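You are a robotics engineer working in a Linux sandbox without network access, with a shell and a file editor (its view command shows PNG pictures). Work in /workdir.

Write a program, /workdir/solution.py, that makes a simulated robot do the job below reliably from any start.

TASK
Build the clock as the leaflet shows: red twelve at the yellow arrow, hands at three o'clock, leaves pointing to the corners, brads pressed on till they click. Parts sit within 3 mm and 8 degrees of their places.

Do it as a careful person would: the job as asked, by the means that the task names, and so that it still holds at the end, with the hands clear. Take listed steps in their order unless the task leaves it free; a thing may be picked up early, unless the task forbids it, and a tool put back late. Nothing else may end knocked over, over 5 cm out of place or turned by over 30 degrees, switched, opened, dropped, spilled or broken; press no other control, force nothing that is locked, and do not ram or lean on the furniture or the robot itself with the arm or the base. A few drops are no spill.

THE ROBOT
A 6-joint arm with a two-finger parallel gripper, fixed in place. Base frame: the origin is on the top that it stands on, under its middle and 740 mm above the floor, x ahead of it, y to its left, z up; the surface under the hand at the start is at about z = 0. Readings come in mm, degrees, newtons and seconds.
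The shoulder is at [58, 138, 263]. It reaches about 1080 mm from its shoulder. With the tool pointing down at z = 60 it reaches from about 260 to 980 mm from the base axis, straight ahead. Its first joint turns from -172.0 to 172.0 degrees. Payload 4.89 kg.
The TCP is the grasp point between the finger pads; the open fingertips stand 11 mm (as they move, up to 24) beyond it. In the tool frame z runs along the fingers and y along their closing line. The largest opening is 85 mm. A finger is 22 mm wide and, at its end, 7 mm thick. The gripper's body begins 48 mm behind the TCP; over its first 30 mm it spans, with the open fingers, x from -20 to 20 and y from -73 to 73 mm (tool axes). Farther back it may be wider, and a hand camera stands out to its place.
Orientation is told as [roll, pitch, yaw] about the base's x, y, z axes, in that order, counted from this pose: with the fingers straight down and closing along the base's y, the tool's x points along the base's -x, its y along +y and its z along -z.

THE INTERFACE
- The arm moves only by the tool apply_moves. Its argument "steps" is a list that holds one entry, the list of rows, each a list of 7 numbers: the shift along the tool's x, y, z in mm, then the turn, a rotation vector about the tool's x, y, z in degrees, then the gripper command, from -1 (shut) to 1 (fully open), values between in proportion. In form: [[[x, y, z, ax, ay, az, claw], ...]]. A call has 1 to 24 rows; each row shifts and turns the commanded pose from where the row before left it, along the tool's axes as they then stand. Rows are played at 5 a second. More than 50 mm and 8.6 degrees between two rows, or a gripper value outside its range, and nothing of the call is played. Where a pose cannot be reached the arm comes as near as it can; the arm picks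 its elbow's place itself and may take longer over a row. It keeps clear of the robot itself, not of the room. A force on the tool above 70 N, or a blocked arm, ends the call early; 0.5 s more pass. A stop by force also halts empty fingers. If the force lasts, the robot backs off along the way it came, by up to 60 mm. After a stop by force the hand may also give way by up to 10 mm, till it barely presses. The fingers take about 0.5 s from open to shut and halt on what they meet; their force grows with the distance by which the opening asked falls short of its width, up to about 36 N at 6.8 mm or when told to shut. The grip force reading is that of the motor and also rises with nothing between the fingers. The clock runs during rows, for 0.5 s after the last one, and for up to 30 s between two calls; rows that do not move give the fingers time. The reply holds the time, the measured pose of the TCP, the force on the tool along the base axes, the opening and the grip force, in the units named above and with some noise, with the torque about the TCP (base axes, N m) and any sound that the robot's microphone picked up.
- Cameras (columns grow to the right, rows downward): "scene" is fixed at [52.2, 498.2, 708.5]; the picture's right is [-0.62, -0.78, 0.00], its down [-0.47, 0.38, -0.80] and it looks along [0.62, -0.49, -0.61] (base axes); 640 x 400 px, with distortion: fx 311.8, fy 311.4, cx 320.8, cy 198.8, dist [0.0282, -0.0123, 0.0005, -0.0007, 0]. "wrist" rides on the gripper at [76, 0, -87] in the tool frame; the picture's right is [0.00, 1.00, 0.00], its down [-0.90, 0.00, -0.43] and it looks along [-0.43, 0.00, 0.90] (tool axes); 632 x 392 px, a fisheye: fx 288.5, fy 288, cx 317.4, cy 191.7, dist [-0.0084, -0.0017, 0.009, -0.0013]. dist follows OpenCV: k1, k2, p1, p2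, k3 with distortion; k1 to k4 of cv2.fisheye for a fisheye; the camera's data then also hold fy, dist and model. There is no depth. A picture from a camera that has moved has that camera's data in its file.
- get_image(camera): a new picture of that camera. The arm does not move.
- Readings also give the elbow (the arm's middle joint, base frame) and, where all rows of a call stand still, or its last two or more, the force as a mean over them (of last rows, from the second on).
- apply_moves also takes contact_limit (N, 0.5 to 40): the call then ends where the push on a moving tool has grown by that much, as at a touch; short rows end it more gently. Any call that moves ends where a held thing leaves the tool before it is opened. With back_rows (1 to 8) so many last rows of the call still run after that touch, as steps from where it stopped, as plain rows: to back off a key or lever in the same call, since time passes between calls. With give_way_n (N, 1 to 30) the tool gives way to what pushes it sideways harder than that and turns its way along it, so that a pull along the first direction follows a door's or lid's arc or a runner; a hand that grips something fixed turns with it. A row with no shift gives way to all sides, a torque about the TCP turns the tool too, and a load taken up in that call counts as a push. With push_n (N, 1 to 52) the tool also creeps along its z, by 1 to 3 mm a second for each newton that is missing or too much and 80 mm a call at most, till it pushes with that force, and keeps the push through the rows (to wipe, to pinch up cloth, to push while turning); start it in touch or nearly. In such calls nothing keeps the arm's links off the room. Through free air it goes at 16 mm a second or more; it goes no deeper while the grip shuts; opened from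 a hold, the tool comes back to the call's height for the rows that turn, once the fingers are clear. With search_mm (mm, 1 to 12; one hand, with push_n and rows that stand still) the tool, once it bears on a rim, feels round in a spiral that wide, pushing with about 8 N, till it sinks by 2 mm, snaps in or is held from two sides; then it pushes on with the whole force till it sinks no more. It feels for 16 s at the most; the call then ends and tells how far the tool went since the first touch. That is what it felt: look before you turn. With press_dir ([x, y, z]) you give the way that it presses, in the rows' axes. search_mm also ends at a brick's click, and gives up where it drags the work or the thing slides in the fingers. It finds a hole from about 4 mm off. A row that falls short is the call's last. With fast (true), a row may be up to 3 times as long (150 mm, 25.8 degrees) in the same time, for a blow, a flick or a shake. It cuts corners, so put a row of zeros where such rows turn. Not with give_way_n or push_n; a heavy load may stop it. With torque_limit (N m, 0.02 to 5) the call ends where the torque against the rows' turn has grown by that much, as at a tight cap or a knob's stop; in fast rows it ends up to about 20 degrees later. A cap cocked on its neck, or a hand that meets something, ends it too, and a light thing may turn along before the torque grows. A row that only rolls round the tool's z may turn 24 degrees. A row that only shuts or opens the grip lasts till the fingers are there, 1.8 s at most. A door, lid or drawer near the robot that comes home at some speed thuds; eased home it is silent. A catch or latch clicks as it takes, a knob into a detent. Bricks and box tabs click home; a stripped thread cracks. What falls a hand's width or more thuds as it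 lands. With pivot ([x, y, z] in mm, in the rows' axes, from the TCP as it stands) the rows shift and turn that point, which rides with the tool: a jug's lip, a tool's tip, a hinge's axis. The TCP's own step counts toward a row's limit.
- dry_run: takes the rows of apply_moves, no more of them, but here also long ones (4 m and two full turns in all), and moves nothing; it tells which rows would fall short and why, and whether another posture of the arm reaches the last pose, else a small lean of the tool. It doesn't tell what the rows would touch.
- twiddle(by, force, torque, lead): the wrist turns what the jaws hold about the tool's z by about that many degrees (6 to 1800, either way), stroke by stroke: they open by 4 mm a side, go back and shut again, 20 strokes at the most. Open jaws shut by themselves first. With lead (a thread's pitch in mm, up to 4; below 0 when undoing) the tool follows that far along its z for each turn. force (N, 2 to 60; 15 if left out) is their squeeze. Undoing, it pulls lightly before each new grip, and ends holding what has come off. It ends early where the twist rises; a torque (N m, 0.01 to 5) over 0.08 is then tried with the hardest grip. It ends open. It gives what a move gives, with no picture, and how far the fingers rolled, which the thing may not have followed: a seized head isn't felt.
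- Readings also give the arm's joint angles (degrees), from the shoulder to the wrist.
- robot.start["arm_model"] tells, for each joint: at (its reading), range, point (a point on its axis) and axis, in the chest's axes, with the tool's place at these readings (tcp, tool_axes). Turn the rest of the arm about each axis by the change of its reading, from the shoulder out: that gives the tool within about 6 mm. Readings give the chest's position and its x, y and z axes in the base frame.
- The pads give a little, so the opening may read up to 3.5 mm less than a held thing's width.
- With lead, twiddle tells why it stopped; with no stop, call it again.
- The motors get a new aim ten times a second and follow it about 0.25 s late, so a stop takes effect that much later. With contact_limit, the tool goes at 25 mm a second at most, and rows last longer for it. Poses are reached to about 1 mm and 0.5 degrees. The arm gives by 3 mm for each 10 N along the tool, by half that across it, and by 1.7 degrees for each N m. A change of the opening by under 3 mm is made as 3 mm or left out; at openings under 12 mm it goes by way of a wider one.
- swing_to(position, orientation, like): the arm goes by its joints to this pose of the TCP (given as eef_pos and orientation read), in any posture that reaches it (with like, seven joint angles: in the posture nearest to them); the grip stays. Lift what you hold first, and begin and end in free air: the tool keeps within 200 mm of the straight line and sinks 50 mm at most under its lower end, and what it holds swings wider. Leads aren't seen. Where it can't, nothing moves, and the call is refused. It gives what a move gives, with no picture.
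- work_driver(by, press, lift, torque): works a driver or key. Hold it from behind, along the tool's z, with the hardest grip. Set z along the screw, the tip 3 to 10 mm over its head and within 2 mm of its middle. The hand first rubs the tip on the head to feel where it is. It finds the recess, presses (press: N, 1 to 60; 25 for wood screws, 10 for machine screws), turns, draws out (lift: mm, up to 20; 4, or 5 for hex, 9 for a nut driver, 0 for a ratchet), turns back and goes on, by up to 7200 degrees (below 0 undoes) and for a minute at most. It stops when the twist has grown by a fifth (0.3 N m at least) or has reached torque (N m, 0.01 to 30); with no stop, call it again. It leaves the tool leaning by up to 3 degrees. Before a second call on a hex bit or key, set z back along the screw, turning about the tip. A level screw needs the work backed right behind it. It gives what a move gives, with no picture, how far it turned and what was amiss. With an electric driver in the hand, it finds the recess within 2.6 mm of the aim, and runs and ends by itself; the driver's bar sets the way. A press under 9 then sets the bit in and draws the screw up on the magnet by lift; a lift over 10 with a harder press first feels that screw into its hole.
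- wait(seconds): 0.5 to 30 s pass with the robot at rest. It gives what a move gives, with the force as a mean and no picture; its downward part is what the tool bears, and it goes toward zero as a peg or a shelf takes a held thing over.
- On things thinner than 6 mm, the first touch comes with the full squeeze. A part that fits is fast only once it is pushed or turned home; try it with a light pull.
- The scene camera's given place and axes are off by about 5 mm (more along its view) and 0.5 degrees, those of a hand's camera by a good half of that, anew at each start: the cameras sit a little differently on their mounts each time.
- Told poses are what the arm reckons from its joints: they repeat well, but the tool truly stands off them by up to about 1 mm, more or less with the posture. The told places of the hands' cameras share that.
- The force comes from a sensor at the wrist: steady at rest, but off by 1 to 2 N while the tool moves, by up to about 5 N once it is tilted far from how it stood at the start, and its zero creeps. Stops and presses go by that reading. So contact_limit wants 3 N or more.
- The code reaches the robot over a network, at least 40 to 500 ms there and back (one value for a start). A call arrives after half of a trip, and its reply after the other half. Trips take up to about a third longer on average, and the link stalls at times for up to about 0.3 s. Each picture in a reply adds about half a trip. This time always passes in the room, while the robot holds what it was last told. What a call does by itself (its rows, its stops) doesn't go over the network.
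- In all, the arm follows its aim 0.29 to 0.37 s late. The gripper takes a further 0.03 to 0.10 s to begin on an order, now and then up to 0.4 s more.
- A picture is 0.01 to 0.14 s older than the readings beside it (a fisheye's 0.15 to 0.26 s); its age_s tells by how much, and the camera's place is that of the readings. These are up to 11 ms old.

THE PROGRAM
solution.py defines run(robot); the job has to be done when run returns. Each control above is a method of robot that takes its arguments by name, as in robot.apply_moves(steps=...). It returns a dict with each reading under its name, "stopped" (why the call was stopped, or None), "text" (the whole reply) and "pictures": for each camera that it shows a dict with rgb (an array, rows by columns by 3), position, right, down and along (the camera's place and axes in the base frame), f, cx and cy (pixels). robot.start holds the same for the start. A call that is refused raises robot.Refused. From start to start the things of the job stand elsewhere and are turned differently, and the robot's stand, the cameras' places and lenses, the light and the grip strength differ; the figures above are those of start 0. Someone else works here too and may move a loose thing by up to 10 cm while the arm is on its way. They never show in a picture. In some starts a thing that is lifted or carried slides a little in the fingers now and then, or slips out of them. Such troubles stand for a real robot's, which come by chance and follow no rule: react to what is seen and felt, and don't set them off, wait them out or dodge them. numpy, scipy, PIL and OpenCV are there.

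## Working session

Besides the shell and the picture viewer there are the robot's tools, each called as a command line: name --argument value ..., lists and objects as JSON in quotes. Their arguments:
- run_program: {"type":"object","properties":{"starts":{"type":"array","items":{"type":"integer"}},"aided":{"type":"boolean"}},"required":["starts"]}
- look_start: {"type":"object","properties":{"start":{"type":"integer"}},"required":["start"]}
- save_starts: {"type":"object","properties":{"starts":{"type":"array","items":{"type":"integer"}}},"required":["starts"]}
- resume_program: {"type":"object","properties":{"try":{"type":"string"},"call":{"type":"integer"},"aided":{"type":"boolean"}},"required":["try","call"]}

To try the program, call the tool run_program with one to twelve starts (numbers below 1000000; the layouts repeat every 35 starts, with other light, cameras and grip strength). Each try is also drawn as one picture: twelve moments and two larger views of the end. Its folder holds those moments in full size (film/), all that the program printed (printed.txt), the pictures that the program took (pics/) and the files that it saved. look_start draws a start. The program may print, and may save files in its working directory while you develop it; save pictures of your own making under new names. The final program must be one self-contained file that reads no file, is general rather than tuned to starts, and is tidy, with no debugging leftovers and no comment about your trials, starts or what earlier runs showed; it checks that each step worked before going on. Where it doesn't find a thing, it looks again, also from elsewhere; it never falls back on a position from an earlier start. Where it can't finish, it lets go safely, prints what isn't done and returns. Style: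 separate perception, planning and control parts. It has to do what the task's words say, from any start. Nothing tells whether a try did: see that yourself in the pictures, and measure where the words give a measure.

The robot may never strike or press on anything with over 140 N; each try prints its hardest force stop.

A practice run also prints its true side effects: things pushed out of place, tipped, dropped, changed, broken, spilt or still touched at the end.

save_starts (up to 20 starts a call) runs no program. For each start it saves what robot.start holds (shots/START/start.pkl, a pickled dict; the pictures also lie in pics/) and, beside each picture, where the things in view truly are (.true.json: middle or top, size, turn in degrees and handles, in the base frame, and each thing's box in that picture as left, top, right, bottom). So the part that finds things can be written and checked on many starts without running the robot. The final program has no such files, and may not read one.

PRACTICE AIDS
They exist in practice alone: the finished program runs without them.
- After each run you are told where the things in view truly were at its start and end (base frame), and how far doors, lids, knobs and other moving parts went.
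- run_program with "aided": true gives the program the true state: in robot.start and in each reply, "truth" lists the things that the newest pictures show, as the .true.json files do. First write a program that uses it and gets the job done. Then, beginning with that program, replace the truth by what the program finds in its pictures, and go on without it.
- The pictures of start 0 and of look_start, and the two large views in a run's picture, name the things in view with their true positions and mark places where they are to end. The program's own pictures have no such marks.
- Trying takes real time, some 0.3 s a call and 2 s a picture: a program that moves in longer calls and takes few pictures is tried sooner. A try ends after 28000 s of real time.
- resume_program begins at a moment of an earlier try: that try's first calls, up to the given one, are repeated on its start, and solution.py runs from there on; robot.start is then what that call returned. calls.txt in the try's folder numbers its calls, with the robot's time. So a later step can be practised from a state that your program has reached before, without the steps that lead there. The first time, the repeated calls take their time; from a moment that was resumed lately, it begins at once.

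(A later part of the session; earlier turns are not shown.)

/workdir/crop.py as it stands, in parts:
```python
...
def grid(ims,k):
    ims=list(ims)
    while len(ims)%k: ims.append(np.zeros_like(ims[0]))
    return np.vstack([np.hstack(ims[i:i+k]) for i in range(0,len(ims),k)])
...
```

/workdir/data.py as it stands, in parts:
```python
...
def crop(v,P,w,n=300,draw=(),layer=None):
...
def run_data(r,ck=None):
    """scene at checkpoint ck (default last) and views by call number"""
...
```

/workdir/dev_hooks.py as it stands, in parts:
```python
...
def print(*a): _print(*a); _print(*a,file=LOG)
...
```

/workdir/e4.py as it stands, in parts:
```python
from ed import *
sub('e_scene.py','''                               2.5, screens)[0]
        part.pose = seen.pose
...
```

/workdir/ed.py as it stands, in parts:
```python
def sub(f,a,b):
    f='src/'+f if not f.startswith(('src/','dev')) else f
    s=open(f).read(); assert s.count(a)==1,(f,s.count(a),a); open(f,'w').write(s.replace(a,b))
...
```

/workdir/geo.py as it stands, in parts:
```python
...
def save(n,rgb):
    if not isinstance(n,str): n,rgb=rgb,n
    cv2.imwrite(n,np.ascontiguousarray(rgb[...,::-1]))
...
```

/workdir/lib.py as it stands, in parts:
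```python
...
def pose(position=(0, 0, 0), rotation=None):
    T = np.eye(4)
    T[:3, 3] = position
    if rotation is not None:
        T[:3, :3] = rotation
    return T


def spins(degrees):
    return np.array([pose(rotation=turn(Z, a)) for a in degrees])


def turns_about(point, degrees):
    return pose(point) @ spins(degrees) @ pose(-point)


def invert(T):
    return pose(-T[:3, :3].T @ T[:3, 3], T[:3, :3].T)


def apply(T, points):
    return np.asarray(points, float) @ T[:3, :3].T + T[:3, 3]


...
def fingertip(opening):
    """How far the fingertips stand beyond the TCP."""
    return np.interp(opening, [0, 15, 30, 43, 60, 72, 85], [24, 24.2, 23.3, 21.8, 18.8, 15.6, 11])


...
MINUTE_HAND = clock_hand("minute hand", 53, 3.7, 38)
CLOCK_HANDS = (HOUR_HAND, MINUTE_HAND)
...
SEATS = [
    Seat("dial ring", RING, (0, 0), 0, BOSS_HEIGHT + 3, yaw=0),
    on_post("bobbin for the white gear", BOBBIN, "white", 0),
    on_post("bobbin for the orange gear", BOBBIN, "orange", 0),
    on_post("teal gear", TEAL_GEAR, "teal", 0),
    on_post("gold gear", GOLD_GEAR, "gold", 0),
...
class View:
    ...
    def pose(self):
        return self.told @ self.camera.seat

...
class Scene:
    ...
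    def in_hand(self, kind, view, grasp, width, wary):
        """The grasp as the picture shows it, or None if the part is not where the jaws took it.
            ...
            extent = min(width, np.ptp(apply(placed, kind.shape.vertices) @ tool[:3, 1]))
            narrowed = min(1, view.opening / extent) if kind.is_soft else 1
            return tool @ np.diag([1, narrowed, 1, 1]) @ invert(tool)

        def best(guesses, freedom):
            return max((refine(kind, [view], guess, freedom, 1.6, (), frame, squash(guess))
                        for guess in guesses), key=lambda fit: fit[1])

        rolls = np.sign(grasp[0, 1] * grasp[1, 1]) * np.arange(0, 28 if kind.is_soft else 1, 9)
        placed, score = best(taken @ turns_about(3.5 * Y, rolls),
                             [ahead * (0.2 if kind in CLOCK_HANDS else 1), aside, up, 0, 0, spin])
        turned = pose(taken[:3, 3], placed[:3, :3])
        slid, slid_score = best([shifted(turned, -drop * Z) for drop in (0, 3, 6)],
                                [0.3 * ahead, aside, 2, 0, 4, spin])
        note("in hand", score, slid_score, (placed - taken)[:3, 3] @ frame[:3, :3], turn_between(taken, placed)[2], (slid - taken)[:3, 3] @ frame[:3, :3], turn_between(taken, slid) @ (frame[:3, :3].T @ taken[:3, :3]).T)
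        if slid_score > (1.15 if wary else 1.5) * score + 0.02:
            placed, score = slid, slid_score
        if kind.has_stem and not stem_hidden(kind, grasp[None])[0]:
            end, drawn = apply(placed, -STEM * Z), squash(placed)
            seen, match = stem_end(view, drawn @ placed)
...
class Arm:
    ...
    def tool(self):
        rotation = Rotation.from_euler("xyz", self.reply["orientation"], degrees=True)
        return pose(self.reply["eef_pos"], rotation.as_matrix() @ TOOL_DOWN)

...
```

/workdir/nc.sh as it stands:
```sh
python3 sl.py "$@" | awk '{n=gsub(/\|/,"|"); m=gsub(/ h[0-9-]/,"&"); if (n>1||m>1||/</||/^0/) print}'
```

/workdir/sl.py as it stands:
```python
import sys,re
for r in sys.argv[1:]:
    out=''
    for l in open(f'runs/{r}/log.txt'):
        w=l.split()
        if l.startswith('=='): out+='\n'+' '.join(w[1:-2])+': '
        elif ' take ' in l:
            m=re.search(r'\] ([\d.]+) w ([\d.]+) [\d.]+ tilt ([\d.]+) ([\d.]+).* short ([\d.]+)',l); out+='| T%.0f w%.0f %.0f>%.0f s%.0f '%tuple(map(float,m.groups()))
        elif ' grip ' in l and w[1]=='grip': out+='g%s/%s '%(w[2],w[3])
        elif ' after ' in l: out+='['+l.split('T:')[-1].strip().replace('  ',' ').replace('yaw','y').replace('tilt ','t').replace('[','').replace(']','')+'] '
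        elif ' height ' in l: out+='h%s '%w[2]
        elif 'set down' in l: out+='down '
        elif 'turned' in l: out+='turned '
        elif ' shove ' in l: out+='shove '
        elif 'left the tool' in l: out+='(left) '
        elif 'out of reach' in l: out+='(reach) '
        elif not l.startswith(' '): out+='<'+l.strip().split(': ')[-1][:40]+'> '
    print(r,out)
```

```bash
cd /workdir && sed -n '/#292 minute/,/brad of the teal/p' runs/049_start27/log.txt | cut -c1-170 | head -34; sed -n '/#531 lower/,/== #720/p' runs/049_start33/log.txt | grep -v "plaque\|above" | cut -c1-170 | head -60
```

```text
== #292 minute hand t=516 cpu=116
    292 take minute hand [682.88 344.75   7.22] 0.0 w 14 5.5 tilt 0.0 0.14 tip [0. 0. 2.] short 0.0
    297 measure 1.54 [-0.66 -1.32 -2.13] 0.01
    297 measured [ 0.13 -0.03  0.78] [-0.   -0.    0.09] T:[-0.3 -0.1 -0.4] yaw-0.1 tilt 0/0
    301 grip 13.2 30.3 [ 0.26 -0.73  0.49]
    306 plaque 0.69 [-0.1  -0.02 -0.15]
    309 plaque 0.68 [ 0.22 -0.2   0.24]
    309 before T:[-0.9  3.6 -0.1] yaw-10.1 tilt 0/0
    309 in hand 0.1 0.2 [-0.44 -0.01  0.  ] 1.81 [ 1.28  0.06 -2.94] [-0.09 -5.45  2.15]
    309 after  T:[-0.1  4.4 -5.2] yaw-12.3 tilt 0/6
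    312 above [ 0.14 -0.37]
    313 height 13.12 1.6 [-0.1 -0.1  1.6]
    314 height 12.72 1.6 [-0.3  0.1  1.7]
    315 height 12.32 1.6 [-0.5 -0.5  0.4]
    316 height 10.22 1.6 [-0.5 -0.8  0.5]
    317 height 4.42 1.6 [-4.4  0.3  8.7]
    320 plaque 0.67 [-0.21  0.35 -0.08]
    320 on seat 1.01 [-0.07 -0.17  4.52] [ 0.14 -0.01 -9.35]
    328 plaque 0.72 [ 0.16 -0.14 -0.13]
    328 on seat 0.83 [-0.7   0.06  3.34] [ 0.14 -0.01 -7.68]
    328 seated T:[-0.7  0.1 -1.2] yaw-0.5 tilt 21/0 T:[-3.8 -1.9  2.2] yaw-8.2 tilt 21/0
    328 take minute hand [509.69 128.19  49.85] 0.0 w 14 5.5 tilt 0.0 0.14 tip [ 0.  0. -0.] short 0.05
    333 measure 0.88 [ 1.25 -0.45  5.33] 21.38
minute hand: the part does not seem to lie as it did
    360 take minute hand [510.47 124.24  63.  ] 135.52 w 14 5.5 tilt 51.98 60.0 tip [-2.46  2.46  4.13] short 0.0
    365 measure 0.47 [-0.81 -1.8  -1.97] 23.25
minute hand: the part does not seem to lie as it did
    372 take minute hand [509.99 128.68  55.13] 20.17 w 14 5.5 tilt 14.37 5.87 tip [0.   0.47 0.02] short 0.5
    376 measure 0.87 [-0.13  0.04  0.04] 0.85
    376 gap 10.28
    376 measured [0.09 0.2  0.02] [-0.8   0.01 -0.28] T:[-0.2  0.2  1.5] yaw+0.8 tilt 21/20
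    378 grip 13.9 30.4 [ 0.15 -0.39  0.07]
    382 plaque 0.69 [-0.05  0.12  0.05]
    385 plaque 0.71 [-0.15 -0.21 -0.16]
== #531 lower leaves t=1052 cpu=137
    538 take leaf sprig [ 183.52 -184.2    26.13] 0.0 w 42.78 5.5 tilt 24.0 24.05 tip [ 0.32 13.07  5.89] short 0.0
    543 measure 1.25 [ 0.17 -0.05  0.32] 0.25
    543 measured [-0.5   0.11 -0.13] [ 0.79 -0.    1.77] T:[-0.2  0.8  0. ] yaw+1.6 tilt 0/0
    547 grip 33.1 2.0 [ 0.58  0.37 -0.55]
    556 before T:[-0.8  0.5  0.7] yaw-0.6 tilt 2/0
    556 in hand 0.47 0.46 [ 0.95  1.15 -0.07] -1.84 [-0.72  0.64  0.78] [-0.01  1.66 -3.48]
    556 stem 0.99 [-0.57 -0.88 -0.62]
    556 after  T:[-0.3  0.5 -0.3] yaw+1.2 tilt 2/0
    556 line up -2.14 75.0 0.0
    563 before T:[ 0.1  0.7 -0.5] yaw+1.1 tilt 2/0
    563 in hand 0.48 0.46 [ 2.32  1.23 -0.07] -1.29 [-0.42  0.75  1.51] [-0.15  1.74 -1.24]
    563 stem 0.97 [-0.5  -1.34 -0.45]
    563 after  T:[ 1.8  0.9 -1.9] yaw+2.3 tilt 2/0
    563 line up 73.74 73.74 0.0
    567 height 8.88 1.6 [-0.3  1.   0.8]
    568 height 2.18 1.6 [-1.   1.4  1.2]
    571 on seat 1.26 [-0.03  0.7  -0.04] [ 0.08  0.04 77.16]
    579 on seat 1.36 [-0.04 -0.17  0.51] [ 0.08  0.04 78.79]
    579 seated T:[-0.7  1.  -0.4] yaw+1.4 tilt 0/0 T:[ 11.  -12.5   0.2] yaw+80.1 tilt 0/0
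    579 take leaf sprig [312.98  28.82  28.36] 0.0 w 42.78 5.5 tilt 24.0 24.05 tip [ 2.29 14.12  5.79] short 0.0
    584 measure 1.39 [ 0.01 -0.    0.15] 0.12
    584 measured [-1.   -0.14 -0.42] [ 0.4  -0.    0.91] T:[0.4 1.  0.1] yaw+2.4 tilt 0/0
   #588  [315.8, 18.4, 53.5] F [-0.7, 3.3, 2.1] op 33.1 1.2 {'stopped in row 4': 'the held thing left the tool; the commanded pose is now the measured one'}
    588 grip 33.1 1.2 [ 0.17 -0.43  0.12]
lower leaves: the part has slipped out of the fingers
    611 shove [294.6   40.04  56.03] [318.1   -0.67  56.03] [298.   33.5  56.6]
    621 take leaf sprig [310.47  15.83  36.33] 60.23 w 16.0 5.5 tilt 24.17 6.0 tip [0.   3.46 6.14] short 0.0
    626 measure 1.32 [-0.06  0.03  0.  ] 0.26
    626 gap 0.67
    626 measured [-0.52 -0.54 -0.72] [-0.02 -0.25 -0.05] T:[0.1 2.7 0.5] yaw-0.1 tilt 61/60
    630 grip 13.1 6.5 [-0.69  0.41 -0.77]
    635 set down [544.04 284.82  42.91] 89.6
    644 take leaf sprig [509.26 295.72  15.28] 67.76 w 44.44 5.5 tilt 23.83 47.94 tip [-3.9  11.62  3.47] short 5.8
    648 measure 1.11 [ 0.82  0.5  -1.45] 11.99
lower leaves: the part does not seem to lie as it did
    655 take leaf sprig [509.4  295.82  15.81] 67.78 w 44.44 5.5 tilt 19.96 47.94 tip [-5.34 11.26  2.13] short 7.14
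    659 measure 1.2 [0.05 0.03 0.02] 0.83
    659 gap 0.02
    659 measured [-0.06 -0.15  0.1 ] [ 0.26 -0.78 -0.12] T:[-0.7 -0.2  0.4] yaw-2.0 tilt 67/67
    665 grip 35.6 6.0 [ 0.09 -0.38 -0.77]
   #669 {'contact_limit': 4} [582.8, 287.1, 32.7] F [-0.3, 1.6, 2.6] op 35.3 4.6 {'stopped in row 8': 'the held thing left the tool; the commanded pose is now the measure
    670 set down [563.53 294.38  18.77] 90.1
lower leaves: the part did not go into its seat
    679 take leaf sprig [563.08 294.89  16.09] 90.24 w 42.78 5.5 tilt 60.25 29.95 tip [-2.1  11.78  1.54] short 5.05
    684 measure 1.22 [ 0.08 -0.03 -0.15] 0.13
    684 gap -0.69
    684 measured [ 0.06 -0.04 -0.12] [-0.   -0.1   0.08] T:[-1.   1.1  0.8] yaw-1.2 tilt 90/90
   #688  [586.8, 289.5, 30.8] F [0.6, 0.8, 2.3] op 33.7 1.9 {'stopped in row 4': 'the held thing left the tool; the commanded pose is now the measured one'}
    689 grip 33.1 2.2 [ 0.36 -0.41 -0.72]
    696 before T:[3.  0.5 0.5] yaw-8.5 tilt 1/0
    696 in hand 0.53 0.53 [ 0.24 -1.02 -0.38] -7.87 [-0.09 -0.9  -0.19] [ 0.04 -0.56 -7.15]
    696 stem 0.98 [-0.2   0.21 -0.35]
    696 after  T:[1.3 0.3 0.7] yaw-0.6 tilt 1/0
    696 line up -37.51 -37.51 4.02
    699 height 4.58 4.02 [ 0.  -1.9  0.8]
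    702 on seat 1.25 [0.59 0.13 0.54] [  0.01   0.08 -37.8 ]
    709 on seat 1.39 [ 1.07 -0.39  0.74] [  0.01   0.08 -37.82]
    709 seated T:[ 1.1  1.6 -0.8] yaw-0.1 tilt 0/0 T:[ 4.8  9.9 -0. ] yaw-37.9 tilt 0/0
    709 take leaf sprig [314.24  28.2   28.78] 0.0 w 16.0 5.5 tilt 12.0 11.97 tip [-0.   -7.03  3.49] short 0.0
```

```bash
cd /workdir && python3 sl.py $(ls runs | grep -E "^04[0-9]_" | while read r; do [ -f runs/$r/log.txt ] && echo $r; done) | grep -oE "\| T[0-9]+ w(3[6-9]|4[0-6]) [^|]*" | grep " g" | sed -E 's/\[[^]]*\]//g; s/ h[0-9.-]+//g; s/the part has //; s/the part did //' | sort -t g -k2 | awk '{printf "%s ;", $0; if (NR%2==0) print ""}' | tr -s ' ' | cut -c1-200
```

```text
| T90 w43 60>30 s3 g29.6/1.0 <slipped out of the fingers> ;| T90 w43 48>42 s8 (left) (left) g30.9/6.4 ;
| T0 w40 18>18 s0 g31.6/4.1 ;| T0 w40 18>18 s0 g31.6/4.3 down <not go into its seat> ;
| T0 w43 18>18 s0 (left) g31.6/4.8 ;| T90 w43 54>36 s7 (left) (left) g31.6/8.7 ;
| T90 w43 60>30 s8 (left) (left) (left) g32.0/6.2 (left) <slipped out of the fingers> ;| T90 w43 60>30 s8 (left) g32.4/0.9 ;
| T90 w43 60>30 s8 g32.4/2.4 down <not go into its seat> ;| T90 w43 60>30 s8 (left) g32.4/2.5 down <not go into its seat> ;
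| T90 w43 42>48 s6 g32.4/3.1 ;| T0 w44 18>18 s0 (left) (left) (left) g32.4/3.1 (left) <slipped out of the fingers> ;
| T90 w43 49>42 s8 g32.7/2.1 <the part is not in its seat> ;| T89 w43 1>0 s0 g32.7/2.5 down ;
| T93 w43 63>30 s8 g32.8/1.9 down <not go into its seat> ;| T89 w43 60>30 s3 g32.8/2.0 down <not go into its seat> ;
| T90 w43 60>30 s4 (left) g32.8/2.3 down <not go into its seat> ;| T90 w43 48>42 s8 g32.8/2.5 ;
| T90 w43 54>36 s8 g32.8/2.5 ;| T90 w43 60>30 s3 g32.8/3.0 down <not go into its seat> ;
| T90 w43 60>30 s3 g32.8/3.0 down <not go into its seat> ;| T89 w43 59>30 s7 g32.9/2.7 ;
| T0 w43 18>18 s1 g32.9/3.2 ;| T0 w43 24>24 s0 (left) g33.1/1.2 <slipped out of the fingers> shove ;
| T0 w43 24>24 s0 g33.1/1.8 (left) ;| T90 w43 42>48 s8 g33.1/1.9 ;
| T0 w43 24>24 s0 g33.1/2.0 ;| T89 w43 3>0 s0 g33.1/2.1 (left) down ;
| T90 w43 60>30 s5 (left) g33.1/2.2 ;| T91 w43 49>42 s7 (left) g33.1/2.2 ;
| T90 w43 1>0 s0 g33.1/2.2 down ;| T0 w43 18>18 s0 g33.1/2.5 ;
| T0 w43 18>18 s0 g33.1/2.6 ;| T91 w43 37>54 s7 g33.1/2.9 (left) <slipped out of the fingers> ;
| T89 w43 13>12 s0 g33.2/1.8 down ;| T89 w43 26>24 s0 (left) g33.2/2.2 down ;
| T90 w43 54>36 s7 g33.2/2.4 ;| T90 w43 3>0 s0 (left) g33.2/2.4 (left) down <FAILED the lower leaves could not be put> ;
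| T90 w43 60>30 s3 g33.2/4.3 down <not go into its seat> ;| T91 w43 2>0 s0 (left) g33.3/1.8 down ;
| T90 w43 60>30 s6 (left) g33.3/1.9 ;| T91 w43 49>42 s8 (left) g33.3/2.0 ;
| T90 w43 42>48 s8 (left) g33.3/2.0 down <not go into its seat> ;| T0 w43 18>18 s0 g33.3/2.2 ;
| T0 w43 18>18 s0 g33.3/2.4 ;| T90 w43 48>42 s7 g33.3/2.9 ;
| T0 w43 18>18 s0 g33.5/2.6 ;| T0 w43 18>18 s0 g33.6/1.7 ;
| T89 w43 6>6 s0 (left) g33.6/2.1 down ;| T0 w43 18>18 s0 g33.6/2.3 ;
| T90 w43 60>30 s7 (left) g33.6/2.4 ;| T90 w43 60>30 s8 (left) g33.6/2.4 ;
| T0 w43 18>18 s0 g33.6/2.9 ;| T0 w43 18>18 s0 g33.6/3.1 ;
| T0 w43 18>18 s0 g33.7/2.6 ;| T0 w44 24>24 s0 (left) g34.1/2.2 <the part is not in its seat> ;
| T89 w43 59>30 s8 (left) g34.1/2.4 (left) <slipped out of the fingers> ;| T90 w43 60>30 s8 (left) g34.1/2.4 (left) <slipped out of the fingers> ;
| T0 w43 18>18 s0 (left) g34.4/3.8 ;| T66 w43 18>48 s7 g34.4/4.2 <the part is not in its seat> ;
| T91 w43 61>30 s7 g34.7/4.0 (left) <slipped out of the fingers> ;| T90 w43 4>0 s0 g34.9/4.8 (left) down ;
| T0 w44 18>18 s0 g35.2/6.9 down <not go into its seat> ;| T91 w44 8>6 s0 g35.6/5.4 down ;
| T0 w44 18>18 s0 (left) g35.6/6.0 ;| T68 w44 20>48 s7 g35.6/6.0 (left) down <not go into its seat> ;
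| T0 w44 18>18 s0 g35.9/5.1 ;| T0 w44 18>18 s0 g36.0/5.4 ;
| T67 w44 36>12 s0 (left) (left) g36.0/9.5 (left) <slipped out of the fingers> ;| T0 w44 18>18 s0 g36.4/6.5 down <not go into its seat> ;
| T0 w44 18>18 s0 g36.4/7.6 ;| T90 w44 43>48 s6 g36.5/5.8 down <not go into its seat> ;
| T0 w44 18>18 s0 g36.5/7.6 ;
```

```bash
cd /workdir && python3 - <<'P'
from ed import *
sub('e_scene.py','''        rolls = np.sign(grasp[0, 1] * grasp[1, 1]) * np.arange(0, 28 if kind.is_soft else 1, 9)
        placed, score = best(taken @ turns_about(3.5 * Y, rolls),
                             [ahead * (0.2 if kind in CLOCK_HANDS else 1), aside, up, 0, 0, spin])
''','''        rolls = turns_about(3.5 * Y, np.sign(grasp[0, 1] * grasp[1, 1]) * np.arange(0, 28, 9))
        rolls = rolls if kind.is_soft else spins([0] if kind.is_round else range(-15, 16, 5))
        placed, score = best(taken @ rolls,
                             [ahead * (0.2 if kind in CLOCK_HANDS else 1), aside, up, 0, 0, spin])
''')
P
python3 mk.py dev_run.py; cat > t2.py <<'P'
import lib,sys; lib.note=lambda *a:print(*a)
from data import *
S,V=run_data('049_start27',292); p=[p for p in S.parts if p.kind is MINUTE_HAND][0]; v=V[309]
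home=S.plaque@SEATS[8].pose; held=pose(v.tool[:3,3]+v.tool[:3,2]*(fingertip(14))-2*Z*1,home[:3,:3]); 
g=S.in_hand(MINUTE_HAND,v,invert(held)@v.tool,14,False); T=v.tool@invert(g)
save('v/a.png',grid([crop(v,apply(T,(0,20,0)),100,400),crop(v,apply(T,(0,20,0)),100,400,[(MINUTE_HAND,T)])],2))
P
OMP_NUM_THREADS=1 python3 t2.py
```

```text
in hand 0.4212747293889394 0.4913818600677021 [-0.4   0.05  0.  ] -10.275018862354905 [ 1.24  0.06 -2.21] [  0.5   -5.26 -11.41]
```

View /workdir/v/a.png

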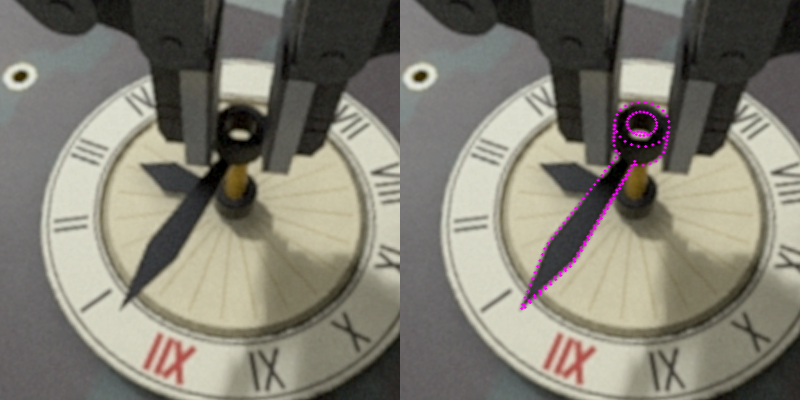

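run_program --starts '[99,67,76,85,91,63,72,74]' --aided true

```text
start 99: the program ran to its end; ended at 564 s after 364 calls; force stops 0; side effects: none; picture: runs/050_start99/film.png
truly, at the start (base frame, mm): clock plaque middle [400.0, 57.0, 35.0], turned -43.0 degrees; cream dial ring middle [283.0, -120.0, 12.0], turned -95.0 degrees; short hour hand middle [565.0, 218.0, 13.0], turned -45.0 degrees; long minute hand middle [631.0, 285.0, 12.0], turned -45.0 degrees; gold gear middle [635.0, 165.0, 14.0], turned -35.0 degrees; teal gear middle [567.0, 103.0, 14.0], turned -50.0 degrees; orange gear middle [850.0, 225.0, 14.0], turned 129.0 degrees; wooden bobbin middle [690.0, 308.0, 15.0], turned -88.0 degrees; white gear middle [718.0, 137.0, 14.0], turned -101.0 degrees; wooden bobbin middle [825.0, 289.0, 7.0], turned 139.0 degrees; red cast flower middle [385.0, -216.0, 28.0], turned -135.0 degrees; yellow cast flower middle [329.0, -354.0, 16.0], turned 27.0 degrees; red cast flower middle [387.0, -330.0, 16.0], turned 64.0 degrees; blue cast flower middle [435.0, -166.0, 28.0], turned -135.0 degrees; green leaf sprig middle [173.0, -193.0, 26.0], turned 135.0 degrees; green leaf sprig middle [218.0, -270.0, 13.0], turned 58.0 degrees
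truly, at the end (base frame, mm): clock plaque middle [399.0, 57.0, 35.0], turned -42.0 degrees; cream dial ring middle [400.0, 58.0, 32.0], turned -43.0 degrees; short hour hand middle [408.0, 47.0, 43.0], turned -136.0 degrees; long minute hand middle [415.0, 73.0, 49.0], turned -42.0 degrees; gold gear middle [363.0, 160.0, 34.0], turned -32.0 degrees; teal gear middle [291.0, 78.0, 34.0], turned 179.0 degrees; orange gear middle [333.0, 114.0, 47.0], turned 131.0 degrees; wooden bobbin middle [405.0, 144.0, 34.0], turned -110.0 degrees; white gear middle [405.0, 144.0, 47.0], turned -101.0 degrees; wooden bobbin middle [332.0, 114.0, 35.0], turned 64.0 degrees; red cast flower middle [385.0, -216.0, 28.0], turned -135.0 degrees; yellow cast flower middle [329.0, -354.0, 16.0], turned 27.0 degrees; red cast flower middle [387.0, -330.0, 16.0], turned 64.0 degrees; blue cast flower middle [435.0, -166.0, 28.0], turned -135.0 degrees; green leaf sprig middle [173.0, -193.0, 26.0], turned 135.0 degrees; green leaf sprig middle [218.0, -270.0, 13.0], turned 58.0 degrees
brad of the teal gear: the brad did not click
brad of the teal gear: the brad did not click
brad of the teal gear: the brad did not click
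brad of the teal gear: the brad did not click
brad of the teal gear: the brad did not click
brad of the teal gear: the brad did not click
brad of the teal gear: the brad did not click
brad of the teal gear: the brad did not click
brad of the teal gear: the brad did not click
brad of the teal gear: the brad did not click
brad of the teal gear: the brad did not click
brad of the teal gear: the brad did not click
brad of the teal gear: the brad did not click
brad of the teal gear: the brad did not click
brad of the teal gear: the brad did not click
brad of the teal gear: the brad did not click
FAILED the brad of the teal gear could not be put in place

start 67: the program ran to its end; ended at 1072 s after 648 calls; force stops 0; side effects: none; picture: runs/050_start67/film.png
truly, at the start (base frame, mm): clock plaque middle [444.0, 63.0, 35.0], turned -134.0 degrees; cream dial ring middle [287.0, -112.0, 12.0], turned -94.0 degrees; short hour hand middle [564.0, 230.0, 13.0], turned -44.0 degrees; long minute hand middle [631.0, 298.0, 12.0], turned -44.0 degrees; gold gear middle [684.0, 109.0, 14.0], turned -134.0 degrees; teal gear middle [619.0, 172.0, 14.0], turned -134.0 degrees; orange gear middle [757.0, 235.0, 14.0], turned 172.0 degrees; wooden bobbin middle [825.0, 292.0, 7.0], turned 139.0 degrees; white gear middle [665.0, 287.0, 14.0], turned -150.0 degrees; wooden bobbin middle [783.0, 70.0, 7.0], turned 158.0 degrees; red cast flower middle [351.0, -355.0, 16.0], turned -110.0 degrees; yellow cast flower middle [256.0, -306.0, 24.0], turned 33.0 degrees; red cast flower middle [404.0, -283.0, 16.0], turned -80.0 degrees; blue cast flower middle [460.0, -109.0, 24.0], turned 59.0 degrees; green leaf sprig middle [178.0, -186.0, 26.0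], turned 136.0 degrees; green leaf sprig middle [228.0, -235.0, 26.0], turned 136.0 degrees
truly, at the end (base frame, mm): clock plaque middle [444.0, 64.0, 35.0], turned -134.0 degrees; cream dial ring middle [445.0, 63.0, 32.0], turned -135.0 degrees; short hour hand middle [434.0, 54.0, 43.0], turned 137.0 degrees; long minute hand middle [460.0, 48.0, 51.0], turned -134.0 degrees; gold gear middle [550.0, 96.0, 34.0], turned -134.0 degrees; teal gear middle [469.0, 172.0, 34.0], turned -134.0 degrees; orange gear middle [504.0, 129.0, 47.0], turned 158.0 degrees; wooden bobbin middle [503.0, 129.0, 35.0], turned -155.0 degrees; white gear middle [532.0, 55.0, 47.0], turned -174.0 degrees; wooden bobbin middle [532.0, 55.0, 35.0], turned -127.0 degrees; red cast flower middle [354.0, 67.0, 30.0], turned 173.0 degrees; yellow cast flower middle [357.0, 11.0, 30.0], turned -11.0 degrees; red cast flower middle [396.0, -26.0, 30.0], turned -95.0 degrees; blue cast flower middle [451.0, -27.0, 30.0], turned 60.0 degrees; green leaf sprig middle [301.0, 38.0, 28.0], turned 95.0 degrees; green leaf sprig middle [421.0, -80.0, 28.0], turned 178.0 degrees
bobbin for the orange gear: the part does not seem to lie as it did
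bobbin for the orange gear: the part does not seem to lie as it did
bobbin for the orange gear: the part does not seem to lie as it did
BUILT

start 76: the program ran to its end; ended at 1161 s after 697 calls; force stops 0; side effects: none; picture: runs/050_start76/film.png
truly, at the start (base frame, mm): clock plaque middle [405.0, 60.0, 35.0], turned 134.0 degrees; cream dial ring middle [283.0, -120.0, 12.0], turned -95.0 degrees; short hour hand middle [565.0, 218.0, 13.0], turned -45.0 degrees; long minute hand middle [632.0, 285.0, 12.0], turned -45.0 degrees; gold gear middle [682.0, 95.0, 14.0], turned -135.0 degrees; teal gear middle [608.0, 155.0, 14.0], turned 60.0 degrees; orange gear middle [668.0, 256.0, 14.0], turned -120.0 degrees; wooden bobbin middle [774.0, 269.0, 15.0], turned 162.0 degrees; white gear middle [805.0, 214.0, 14.0], turned -51.0 degrees; wooden bobbin middle [789.0, 80.0, 7.0], turned 93.0 degrees; red cast flower middle [385.0, -216.0, 28.0], turned -135.0 degrees; yellow cast flower middle [266.0, -296.0, 24.0], turned 36.0 degrees; red cast flower middle [336.0, -265.0, 28.0], turned -135.0 degrees; blue cast flower middle [435.0, -166.0, 28.0], turned -135.0 degrees; green leaf sprig middle [173.0, -193.0, 26.0], turned 135.0 degrees; green leaf sprig middle [223.0, -243.0, 26.0], turned 135.0 degrees
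truly, at the end (base frame, mm): clock plaque middle [406.0, 60.0, 35.0], turned 134.0 degrees; cream dial ring middle [405.0, 60.0, 32.0], turned 134.0 degrees; short hour hand middle [397.0, 71.0, 43.0], turned 42.0 degrees; long minute hand middle [388.0, 45.0, 51.0], turned 132.0 degrees; gold gear middle [436.0, -46.0, 34.0], turned -167.0 degrees; teal gear middle [514.0, 32.0, 34.0], turned 45.0 degrees; orange gear middle [469.0, -1.0, 47.0], turned -151.0 degrees; wooden bobbin middle [394.0, -27.0, 35.0], turned 127.0 degrees; white gear middle [395.0, -27.0, 47.0], turned -82.0 degrees; wooden bobbin middle [468.0, -1.0, 35.0], turned 51.0 degrees; red cast flower middle [412.0, 150.0, 30.0], turned -105.0 degrees; yellow cast flower middle [356.0, 150.0, 30.0], turned 37.0 degrees; red cast flower middle [317.0, 111.0, 30.0], turned -151.0 degrees; blue cast flower middle [315.0, 56.0, 30.0], turned 136.0 degrees; green leaf sprig middle [262.0, 87.0, 28.0], turned 87.0 degrees; green leaf sprig middle [385.0, 203.0, 28.0], turned 1.0 degrees
upper leaves: the part has slipped out of the fingers
lower leaves: the part does not seem to lie as it did
BUILT

start 85: the program ran to its end; ended at 1728 s after 1042 calls; force stops 0; side effects: none; picture: runs/050_start85/film.png
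truly, at the start (base frame, mm): clock plaque middle [449.0, 104.0, 35.0], turned 138.0 degrees; cream dial ring middle [283.0, -120.0, 12.0], turned -95.0 degrees; short hour hand middle [565.0, 218.0, 13.0], turned -45.0 degrees; long minute hand middle [631.0, 285.0, 12.0], turned -45.0 degrees; gold gear middle [682.0, 95.0, 14.0], turned -135.0 degrees; teal gear middle [618.0, 174.0, 14.0], turned 164.0 degrees; orange gear middle [795.0, 180.0, 14.0], turned 176.0 degrees; wooden bobbin middle [748.0, 102.0, 15.0], turned 9.0 degrees; white gear middle [678.0, 260.0, 14.0], turned 27.0 degrees; wooden bobbin middle [745.0, 332.0, 15.0], turned -124.0 degrees; red cast flower middle [339.0, -374.0, 16.0], turned -64.0 degrees; yellow cast flower middle [399.0, -300.0, 16.0], turned -59.0 degrees; red cast flower middle [286.0, -399.0, 14.0], turned -136.0 degrees; blue cast flower middle [435.0, -166.0, 28.0], turned -135.0 degrees; green leaf sprig middle [173.0, -193.0, 26.0], turned 135.0 degrees; green leaf sprig middle [179.0, -313.0, 14.0], turned -122.0 degrees
truly, at the end (base frame, mm): clock plaque middle [449.0, 104.0, 35.0], turned 138.0 degrees; cream dial ring middle [449.0, 105.0, 32.0], turned 137.0 degrees; short hour hand middle [439.0, 113.0, 43.0], turned 48.0 degrees; long minute hand middle [433.0, 88.0, 50.0], turned 133.0 degrees; gold gear middle [487.0, 1.0, 34.0], turned -146.0 degrees; teal gear middle [559.0, 83.0, 34.0], turned 149.0 degrees; orange gear middle [517.0, 47.0, 47.0], turned 164.0 degrees; wooden bobbin middle [445.0, 16.0, 35.0], turned 26.0 degrees; white gear middle [445.0, 16.0, 47.0], turned 1.0 degrees; wooden bobbin middle [517.0, 47.0, 35.0], turned -152.0 degrees; red cast flower middle [339.0, -374.0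, 16.0], turned -64.0 degrees; yellow cast flower middle [399.0, -300.0, 16.0], turned -59.0 degrees; red cast flower middle [286.0, -399.0, 14.0], turned -136.0 degrees; blue cast flower middle [435.0, -166.0, 28.0], turned -135.0 degrees; green leaf sprig middle [173.0, -193.0, 26.0], turned 135.0 degrees; green leaf sprig middle [179.0, -313.0, 14.0], turned -122.0 degrees
brad of the teal gear: the part is not in its seat
brad of the hands: the part does not seem to lie as it did
brad of the hands: the part has slipped out of the fingers
brad of the hands: the part is not in its seat
brad of the hands: there is no way to grip the part
brad of the hands: there is no way to grip the part
brad of the hands: there is no way to grip the part
brad of the hands: there is no way to grip the part
brad of the hands: there is no way to grip the part
brad of the hands: there is no way to grip the part
brad of the hands: there is no way to grip the part
brad of the hands: there is no way to grip the part
brad of the hands: there is no way to grip the part
brad of the hands: there is no way to grip the part
brad of the hands: there is no way to grip the part
brad of the hands: there is no way to grip the part
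brad of the hands: there is no way to grip the part
FAILED the brad of the hands could not be put in place

start 91: the program ran to its end; ended at 1158 s after 710 calls; force stops 0; side effects: none; picture: runs/050_start91/film.png
truly, at the start (base frame, mm): clock plaque middle [396.0, 9.0, 35.0], turned -135.0 degrees; cream dial ring middle [237.0, -165.0, 12.0], turned -95.0 degrees; short hour hand middle [519.0, 174.0, 13.0], turned -45.0 degrees; long minute hand middle [586.0, 240.0, 12.0], turned -45.0 degrees; gold gear middle [637.0, 51.0, 14.0], turned -135.0 degrees; teal gear middle [573.0, 115.0, 14.0], turned -135.0 degrees; orange gear middle [660.0, 168.0, 14.0], turned -52.0 degrees; wooden bobbin middle [670.0, 233.0, 15.0], turned 125.0 degrees; white gear middle [825.0, 191.0, 11.0], turned 101.0 degrees; wooden bobbin middle [872.0, 153.0, 7.0], turned -106.0 degrees; red cast flower middle [340.0, -260.0, 28.0], turned -135.0 degrees; yellow cast flower middle [300.0, -402.0, 16.0], turned -146.0 degrees; red cast flower middle [354.0, -381.0, 16.0], turned 108.0 degrees; blue cast flower middle [389.0, -211.0, 28.0], turned -135.0 degrees; green leaf sprig middle [128.0, -237.0, 26.0], turned 135.0 degrees; green leaf sprig middle [134.0, -334.0, 16.0], turned 170.0 degrees
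truly, at the end (base frame, mm): clock plaque middle [396.0, 8.0, 35.0], turned -135.0 degrees; cream dial ring middle [396.0, 7.0, 32.0], turned -135.0 degrees; short hour hand middle [386.0, -2.0, 43.0], turned 132.0 degrees; long minute hand middle [413.0, -9.0, 51.0], turned -133.0 degrees; gold gear middle [502.0, 40.0, 34.0], turned -134.0 degrees; teal gear middle [422.0, 116.0, 34.0], turned -138.0 degrees; orange gear middle [457.0, 72.0, 47.0], turned -67.0 degrees; wooden bobbin middle [484.0, -2.0, 35.0], turned 98.0 degrees; white gear middle [484.0, -2.0, 47.0], turned 42.0 degrees; wooden bobbin middle [456.0, 72.0, 35.0], turned -128.0 degrees; red cast flower middle [347.0, -82.0, 30.0], turned -165.0 degrees; yellow cast flower middle [310.0, -43.0, 30.0], turned 167.0 degrees; red cast flower middle [306.0, 12.0, 30.0], turned 104.0 degrees; blue cast flower middle [403.0, -83.0, 30.0], turned -120.0 degrees; green leaf sprig middle [372.0, -136.0, 28.0], turned 178.0 degrees; green leaf sprig middle [253.0, -16.0, 28.0], turned 92.0 degrees
teal gear: the part does not seem to lie as it did
BUILT

start 63: the program ran to its end; ended at 1229 s after 799 calls; force stops 0; side effects: none; picture: runs/050_start63/film.png
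truly, at the start (base frame, mm): clock plaque middle [442.0, 53.0, 35.0], turned -135.0 degrees; cream dial ring middle [283.0, -120.0, 12.0], turned -95.0 degrees; short hour hand middle [565.0, 218.0, 13.0], turned -45.0 degrees; long minute hand middle [632.0, 285.0, 12.0], turned -45.0 degrees; gold gear middle [682.0, 95.0, 14.0], turned -135.0 degrees; teal gear middle [618.0, 171.0, 14.0], turned -129.0 degrees; orange gear middle [841.0, 181.0, 14.0], turned -163.0 degrees; wooden bobbin middle [815.0, 109.0, 7.0], turned 154.0 degrees; white gear middle [752.0, 95.0, 14.0], turned -44.0 degrees; wooden bobbin middle [804.0, 266.0, 15.0], turned 57.0 degrees; red cast flower middle [422.0, -292.0, 16.0], turned 178.0 degrees; yellow cast flower middle [231.0, -386.0, 16.0], turned -153.0 degrees; red cast flower middle [359.0, -327.0, 16.0], turned 119.0 degrees; blue cast flower middle [471.0, -145.0, 19.0], turned -60.0 degrees; green leaf sprig middle [173.0, -193.0, 26.0], turned 135.0 degrees; green leaf sprig middle [212.0, -268.0, 15.0], turned 96.0 degrees
truly, at the end (base frame, mm): clock plaque middle [442.0, 53.0, 35.0], turned -135.0 degrees; cream dial ring middle [442.0, 53.0, 32.0], turned -136.0 degrees; short hour hand middle [432.0, 44.0, 43.0], turned 131.0 degrees; long minute hand middle [459.0, 36.0, 51.0], turned -135.0 degrees; gold gear middle [548.0, 84.0, 34.0], turned -135.0 degrees; teal gear middle [468.0, 160.0, 34.0], turned -128.0 degrees; orange gear middle [503.0, 117.0, 47.0], turned -162.0 degrees; wooden bobbin middle [503.0, 117.0, 35.0], turned 167.0 degrees; white gear middle [529.0, 43.0, 47.0], turned -29.0 degrees; wooden bobbin middle [530.0, 42.0, 35.0], turned 25.0 degrees; red cast flower middle [393.0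, -37.0, 30.0], turned 147.0 degrees; yellow cast flower middle [354.0, 3.0, 30.0], turned -81.0 degrees; red cast flower middle [352.0, 57.0, 30.0], turned 29.0 degrees; blue cast flower middle [448.0, -38.0, 30.0], turned 166.0 degrees; green leaf sprig middle [417.0, -91.0, 28.0], turned 178.0 degrees; green leaf sprig middle [300.0, 29.0, 28.0], turned 93.0 degrees
lower leaves: the jaws did not close on the part as planned
lower leaves: the part has slipped out of the fingers
BUILT

start 72: the program ran to its end; ended at 1008 s after 719 calls; force stops 0; side effects: none; picture: runs/050_start72/film.png
truly, at the start (base frame, mm): clock plaque middle [442.0, 53.0, 35.0], turned -135.0 degrees; cream dial ring middle [283.0, -120.0, 12.0], turned -95.0 degrees; short hour hand middle [565.0, 218.0, 13.0], turned -45.0 degrees; long minute hand middle [631.0, 285.0, 12.0], turned -45.0 degrees; gold gear middle [682.0, 95.0, 14.0], turned -135.0 degrees; teal gear middle [619.0, 159.0, 14.0], turned -135.0 degrees; orange gear middle [801.0, 93.0, 10.0], turned 66.0 degrees; wooden bobbin middle [725.0, 176.0, 15.0], turned -49.0 degrees; white gear middle [822.0, 240.0, 14.0], turned -67.0 degrees; wooden bobbin middle [740.0, 231.0, 15.0], turned 14.0 degrees; red cast flower middle [385.0, -216.0, 28.0], turned -135.0 degrees; yellow cast flower middle [323.0, -377.0, 16.0], turned 35.0 degrees; red cast flower middle [354.0, -309.0, 24.0], turned 159.0 degrees; blue cast flower middle [435.0, -166.0, 28.0], turned -135.0 degrees; green leaf sprig middle [173.0, -193.0, 26.0], turned 135.0 degrees; green leaf sprig middle [223.0, -243.0, 26.0], turned 135.0 degrees
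truly, at the end (base frame, mm): clock plaque middle [442.0, 53.0, 35.0], turned -135.0 degrees; cream dial ring middle [442.0, 52.0, 32.0], turned -136.0 degrees; short hour hand middle [433.0, 43.0, 43.0], turned 138.0 degrees; long minute hand middle [460.0, 38.0, 51.0], turned -131.0 degrees; gold gear middle [547.0, 84.0, 34.0], turned -135.0 degrees; teal gear middle [468.0, 160.0, 34.0], turned -127.0 degrees; orange gear middle [503.0, 117.0, 47.0], turned 141.0 degrees; wooden bobbin middle [503.0, 117.0, 35.0], turned -49.0 degrees; white gear middle [529.0, 42.0, 47.0], turned -96.0 degrees; wooden bobbin middle [530.0, 42.0, 35.0], turned -17.0 degrees; red cast flower middle [393.0, -37.0, 30.0], turned -135.0 degrees; yellow cast flower middle [354.0, 2.0, 30.0], turned 17.0 degrees; red cast flower middle [353.0, 58.0, 30.0], turned 72.0 degrees; blue cast flower middle [448.0, -38.0, 30.0], turned -122.0 degrees; green leaf sprig middle [418.0, -91.0, 28.0], turned 179.0 degrees; green leaf sprig middle [301.0, 29.0, 28.0], turned 94.0 degrees
audit ['minute hand']
BUILT

start 74: the program ran to its end; ended at 1093 s after 693 calls; force stops 0; side effects: none; picture: runs/050_start74/film.png
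truly, at the start (base frame, mm): clock plaque middle [442.0, 53.0, 35.0], turned -135.0 degrees; cream dial ring middle [283.0, -120.0, 12.0], turned -95.0 degrees; short hour hand middle [565.0, 218.0, 13.0], turned -45.0 degrees; long minute hand middle [631.0, 285.0, 12.0], turned -45.0 degrees; gold gear middle [693.0, 109.0, 14.0], turned -34.0 degrees; teal gear middle [588.0, 168.0, 14.0], turned -38.0 degrees; orange gear middle [766.0, 226.0, 14.0], turned 53.0 degrees; wooden bobbin middle [782.0, 112.0, 15.0], turned -98.0 degrees; white gear middle [876.0, 234.0, 10.0], turned -94.0 degrees; wooden bobbin middle [800.0, 286.0, 15.0], turned 138.0 degrees; red cast flower middle [385.0, -216.0, 28.0], turned -135.0 degrees; yellow cast flower middle [253.0, -369.0, 16.0], turned 126.0 degrees; red cast flower middle [353.0, -336.0, 16.0], turned 80.0 degrees; blue cast flower middle [450.0, -130.0, 24.0], turned 167.0 degrees; green leaf sprig middle [173.0, -193.0, 26.0], turned 135.0 degrees; green leaf sprig middle [215.0, -271.0, 19.0], turned 107.0 degrees
truly, at the end (base frame, mm): clock plaque middle [442.0, 53.0, 35.0], turned -135.0 degrees; cream dial ring middle [442.0, 52.0, 32.0], turned -137.0 degrees; short hour hand middle [432.0, 43.0, 43.0], turned 135.0 degrees; long minute hand middle [459.0, 36.0, 51.0], turned -134.0 degrees; gold gear middle [547.0, 85.0, 34.0], turned -33.0 degrees; teal gear middle [468.0, 161.0, 34.0], turned -38.0 degrees; orange gear middle [502.0, 118.0, 47.0], turned 54.0 degrees; wooden bobbin middle [529.0, 43.0, 35.0], turned -115.0 degrees; white gear middle [530.0, 44.0, 47.0], turned -154.0 degrees; red cast flower middle [393.0, -37.0, 30.0], turned -135.0 degrees; yellow cast flower middle [355.0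, 2.0, 30.0], turned 111.0 degrees; red cast flower middle [352.0, 58.0, 30.0], turned -14.0 degrees; blue cast flower middle [448.0, -38.0, 30.0], turned -179.0 degrees; green leaf sprig middle [416.0, -90.0, 28.0], turned 178.0 degrees; green leaf sprig middle [300.0, 29.0, 28.0], turned 92.0 degrees; silver brad middle [442.0, 53.0, 63.0], turned 98.0 degrees
hour hand: the part does not seem to lie as it did
lower leaves: the jaws did not close on the part as planned
BUILT
```

```bash
cd /workdir && ls runs | tail -20 && wc -l src/* && ./nc.sh runs/050_start99 runs/050_start85 2>&1 | head -80
```

```text
048_start23
048_start24
048_start25
048_start26
049_start27
049_start29
049_start30
049_start31
049_start32
049_start33
049_start34
049_start6
050_start63
050_start67
050_start72
050_start74
050_start76
050_start85
050_start91
050_start99
   230 src/a_geometry.py
    43 src/b_hand.py
   225 src/c_parts.py
   410 src/d_sight.py
   466 src/e_scene.py
    71 src/g_kinematics.py
   224 src/h_space.py
   304 src/i_grasps.py
   129 src/k_arm.py
   152 src/m_scout.py
   402 src/n_builder.py
    11 src/z_run.py
  2667 total
Traceback (most recent call last):
  File "/workdir/sl.py", line 4, in <module>
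    for l in open(f'runs/{r}/log.txt'):
             ~~~~^^^^^^^^^^^^^^^^^^^^^
FileNotFoundError: [Errno 2] No such file or directory: 'runs/runs/050_start99/log.txt'
```

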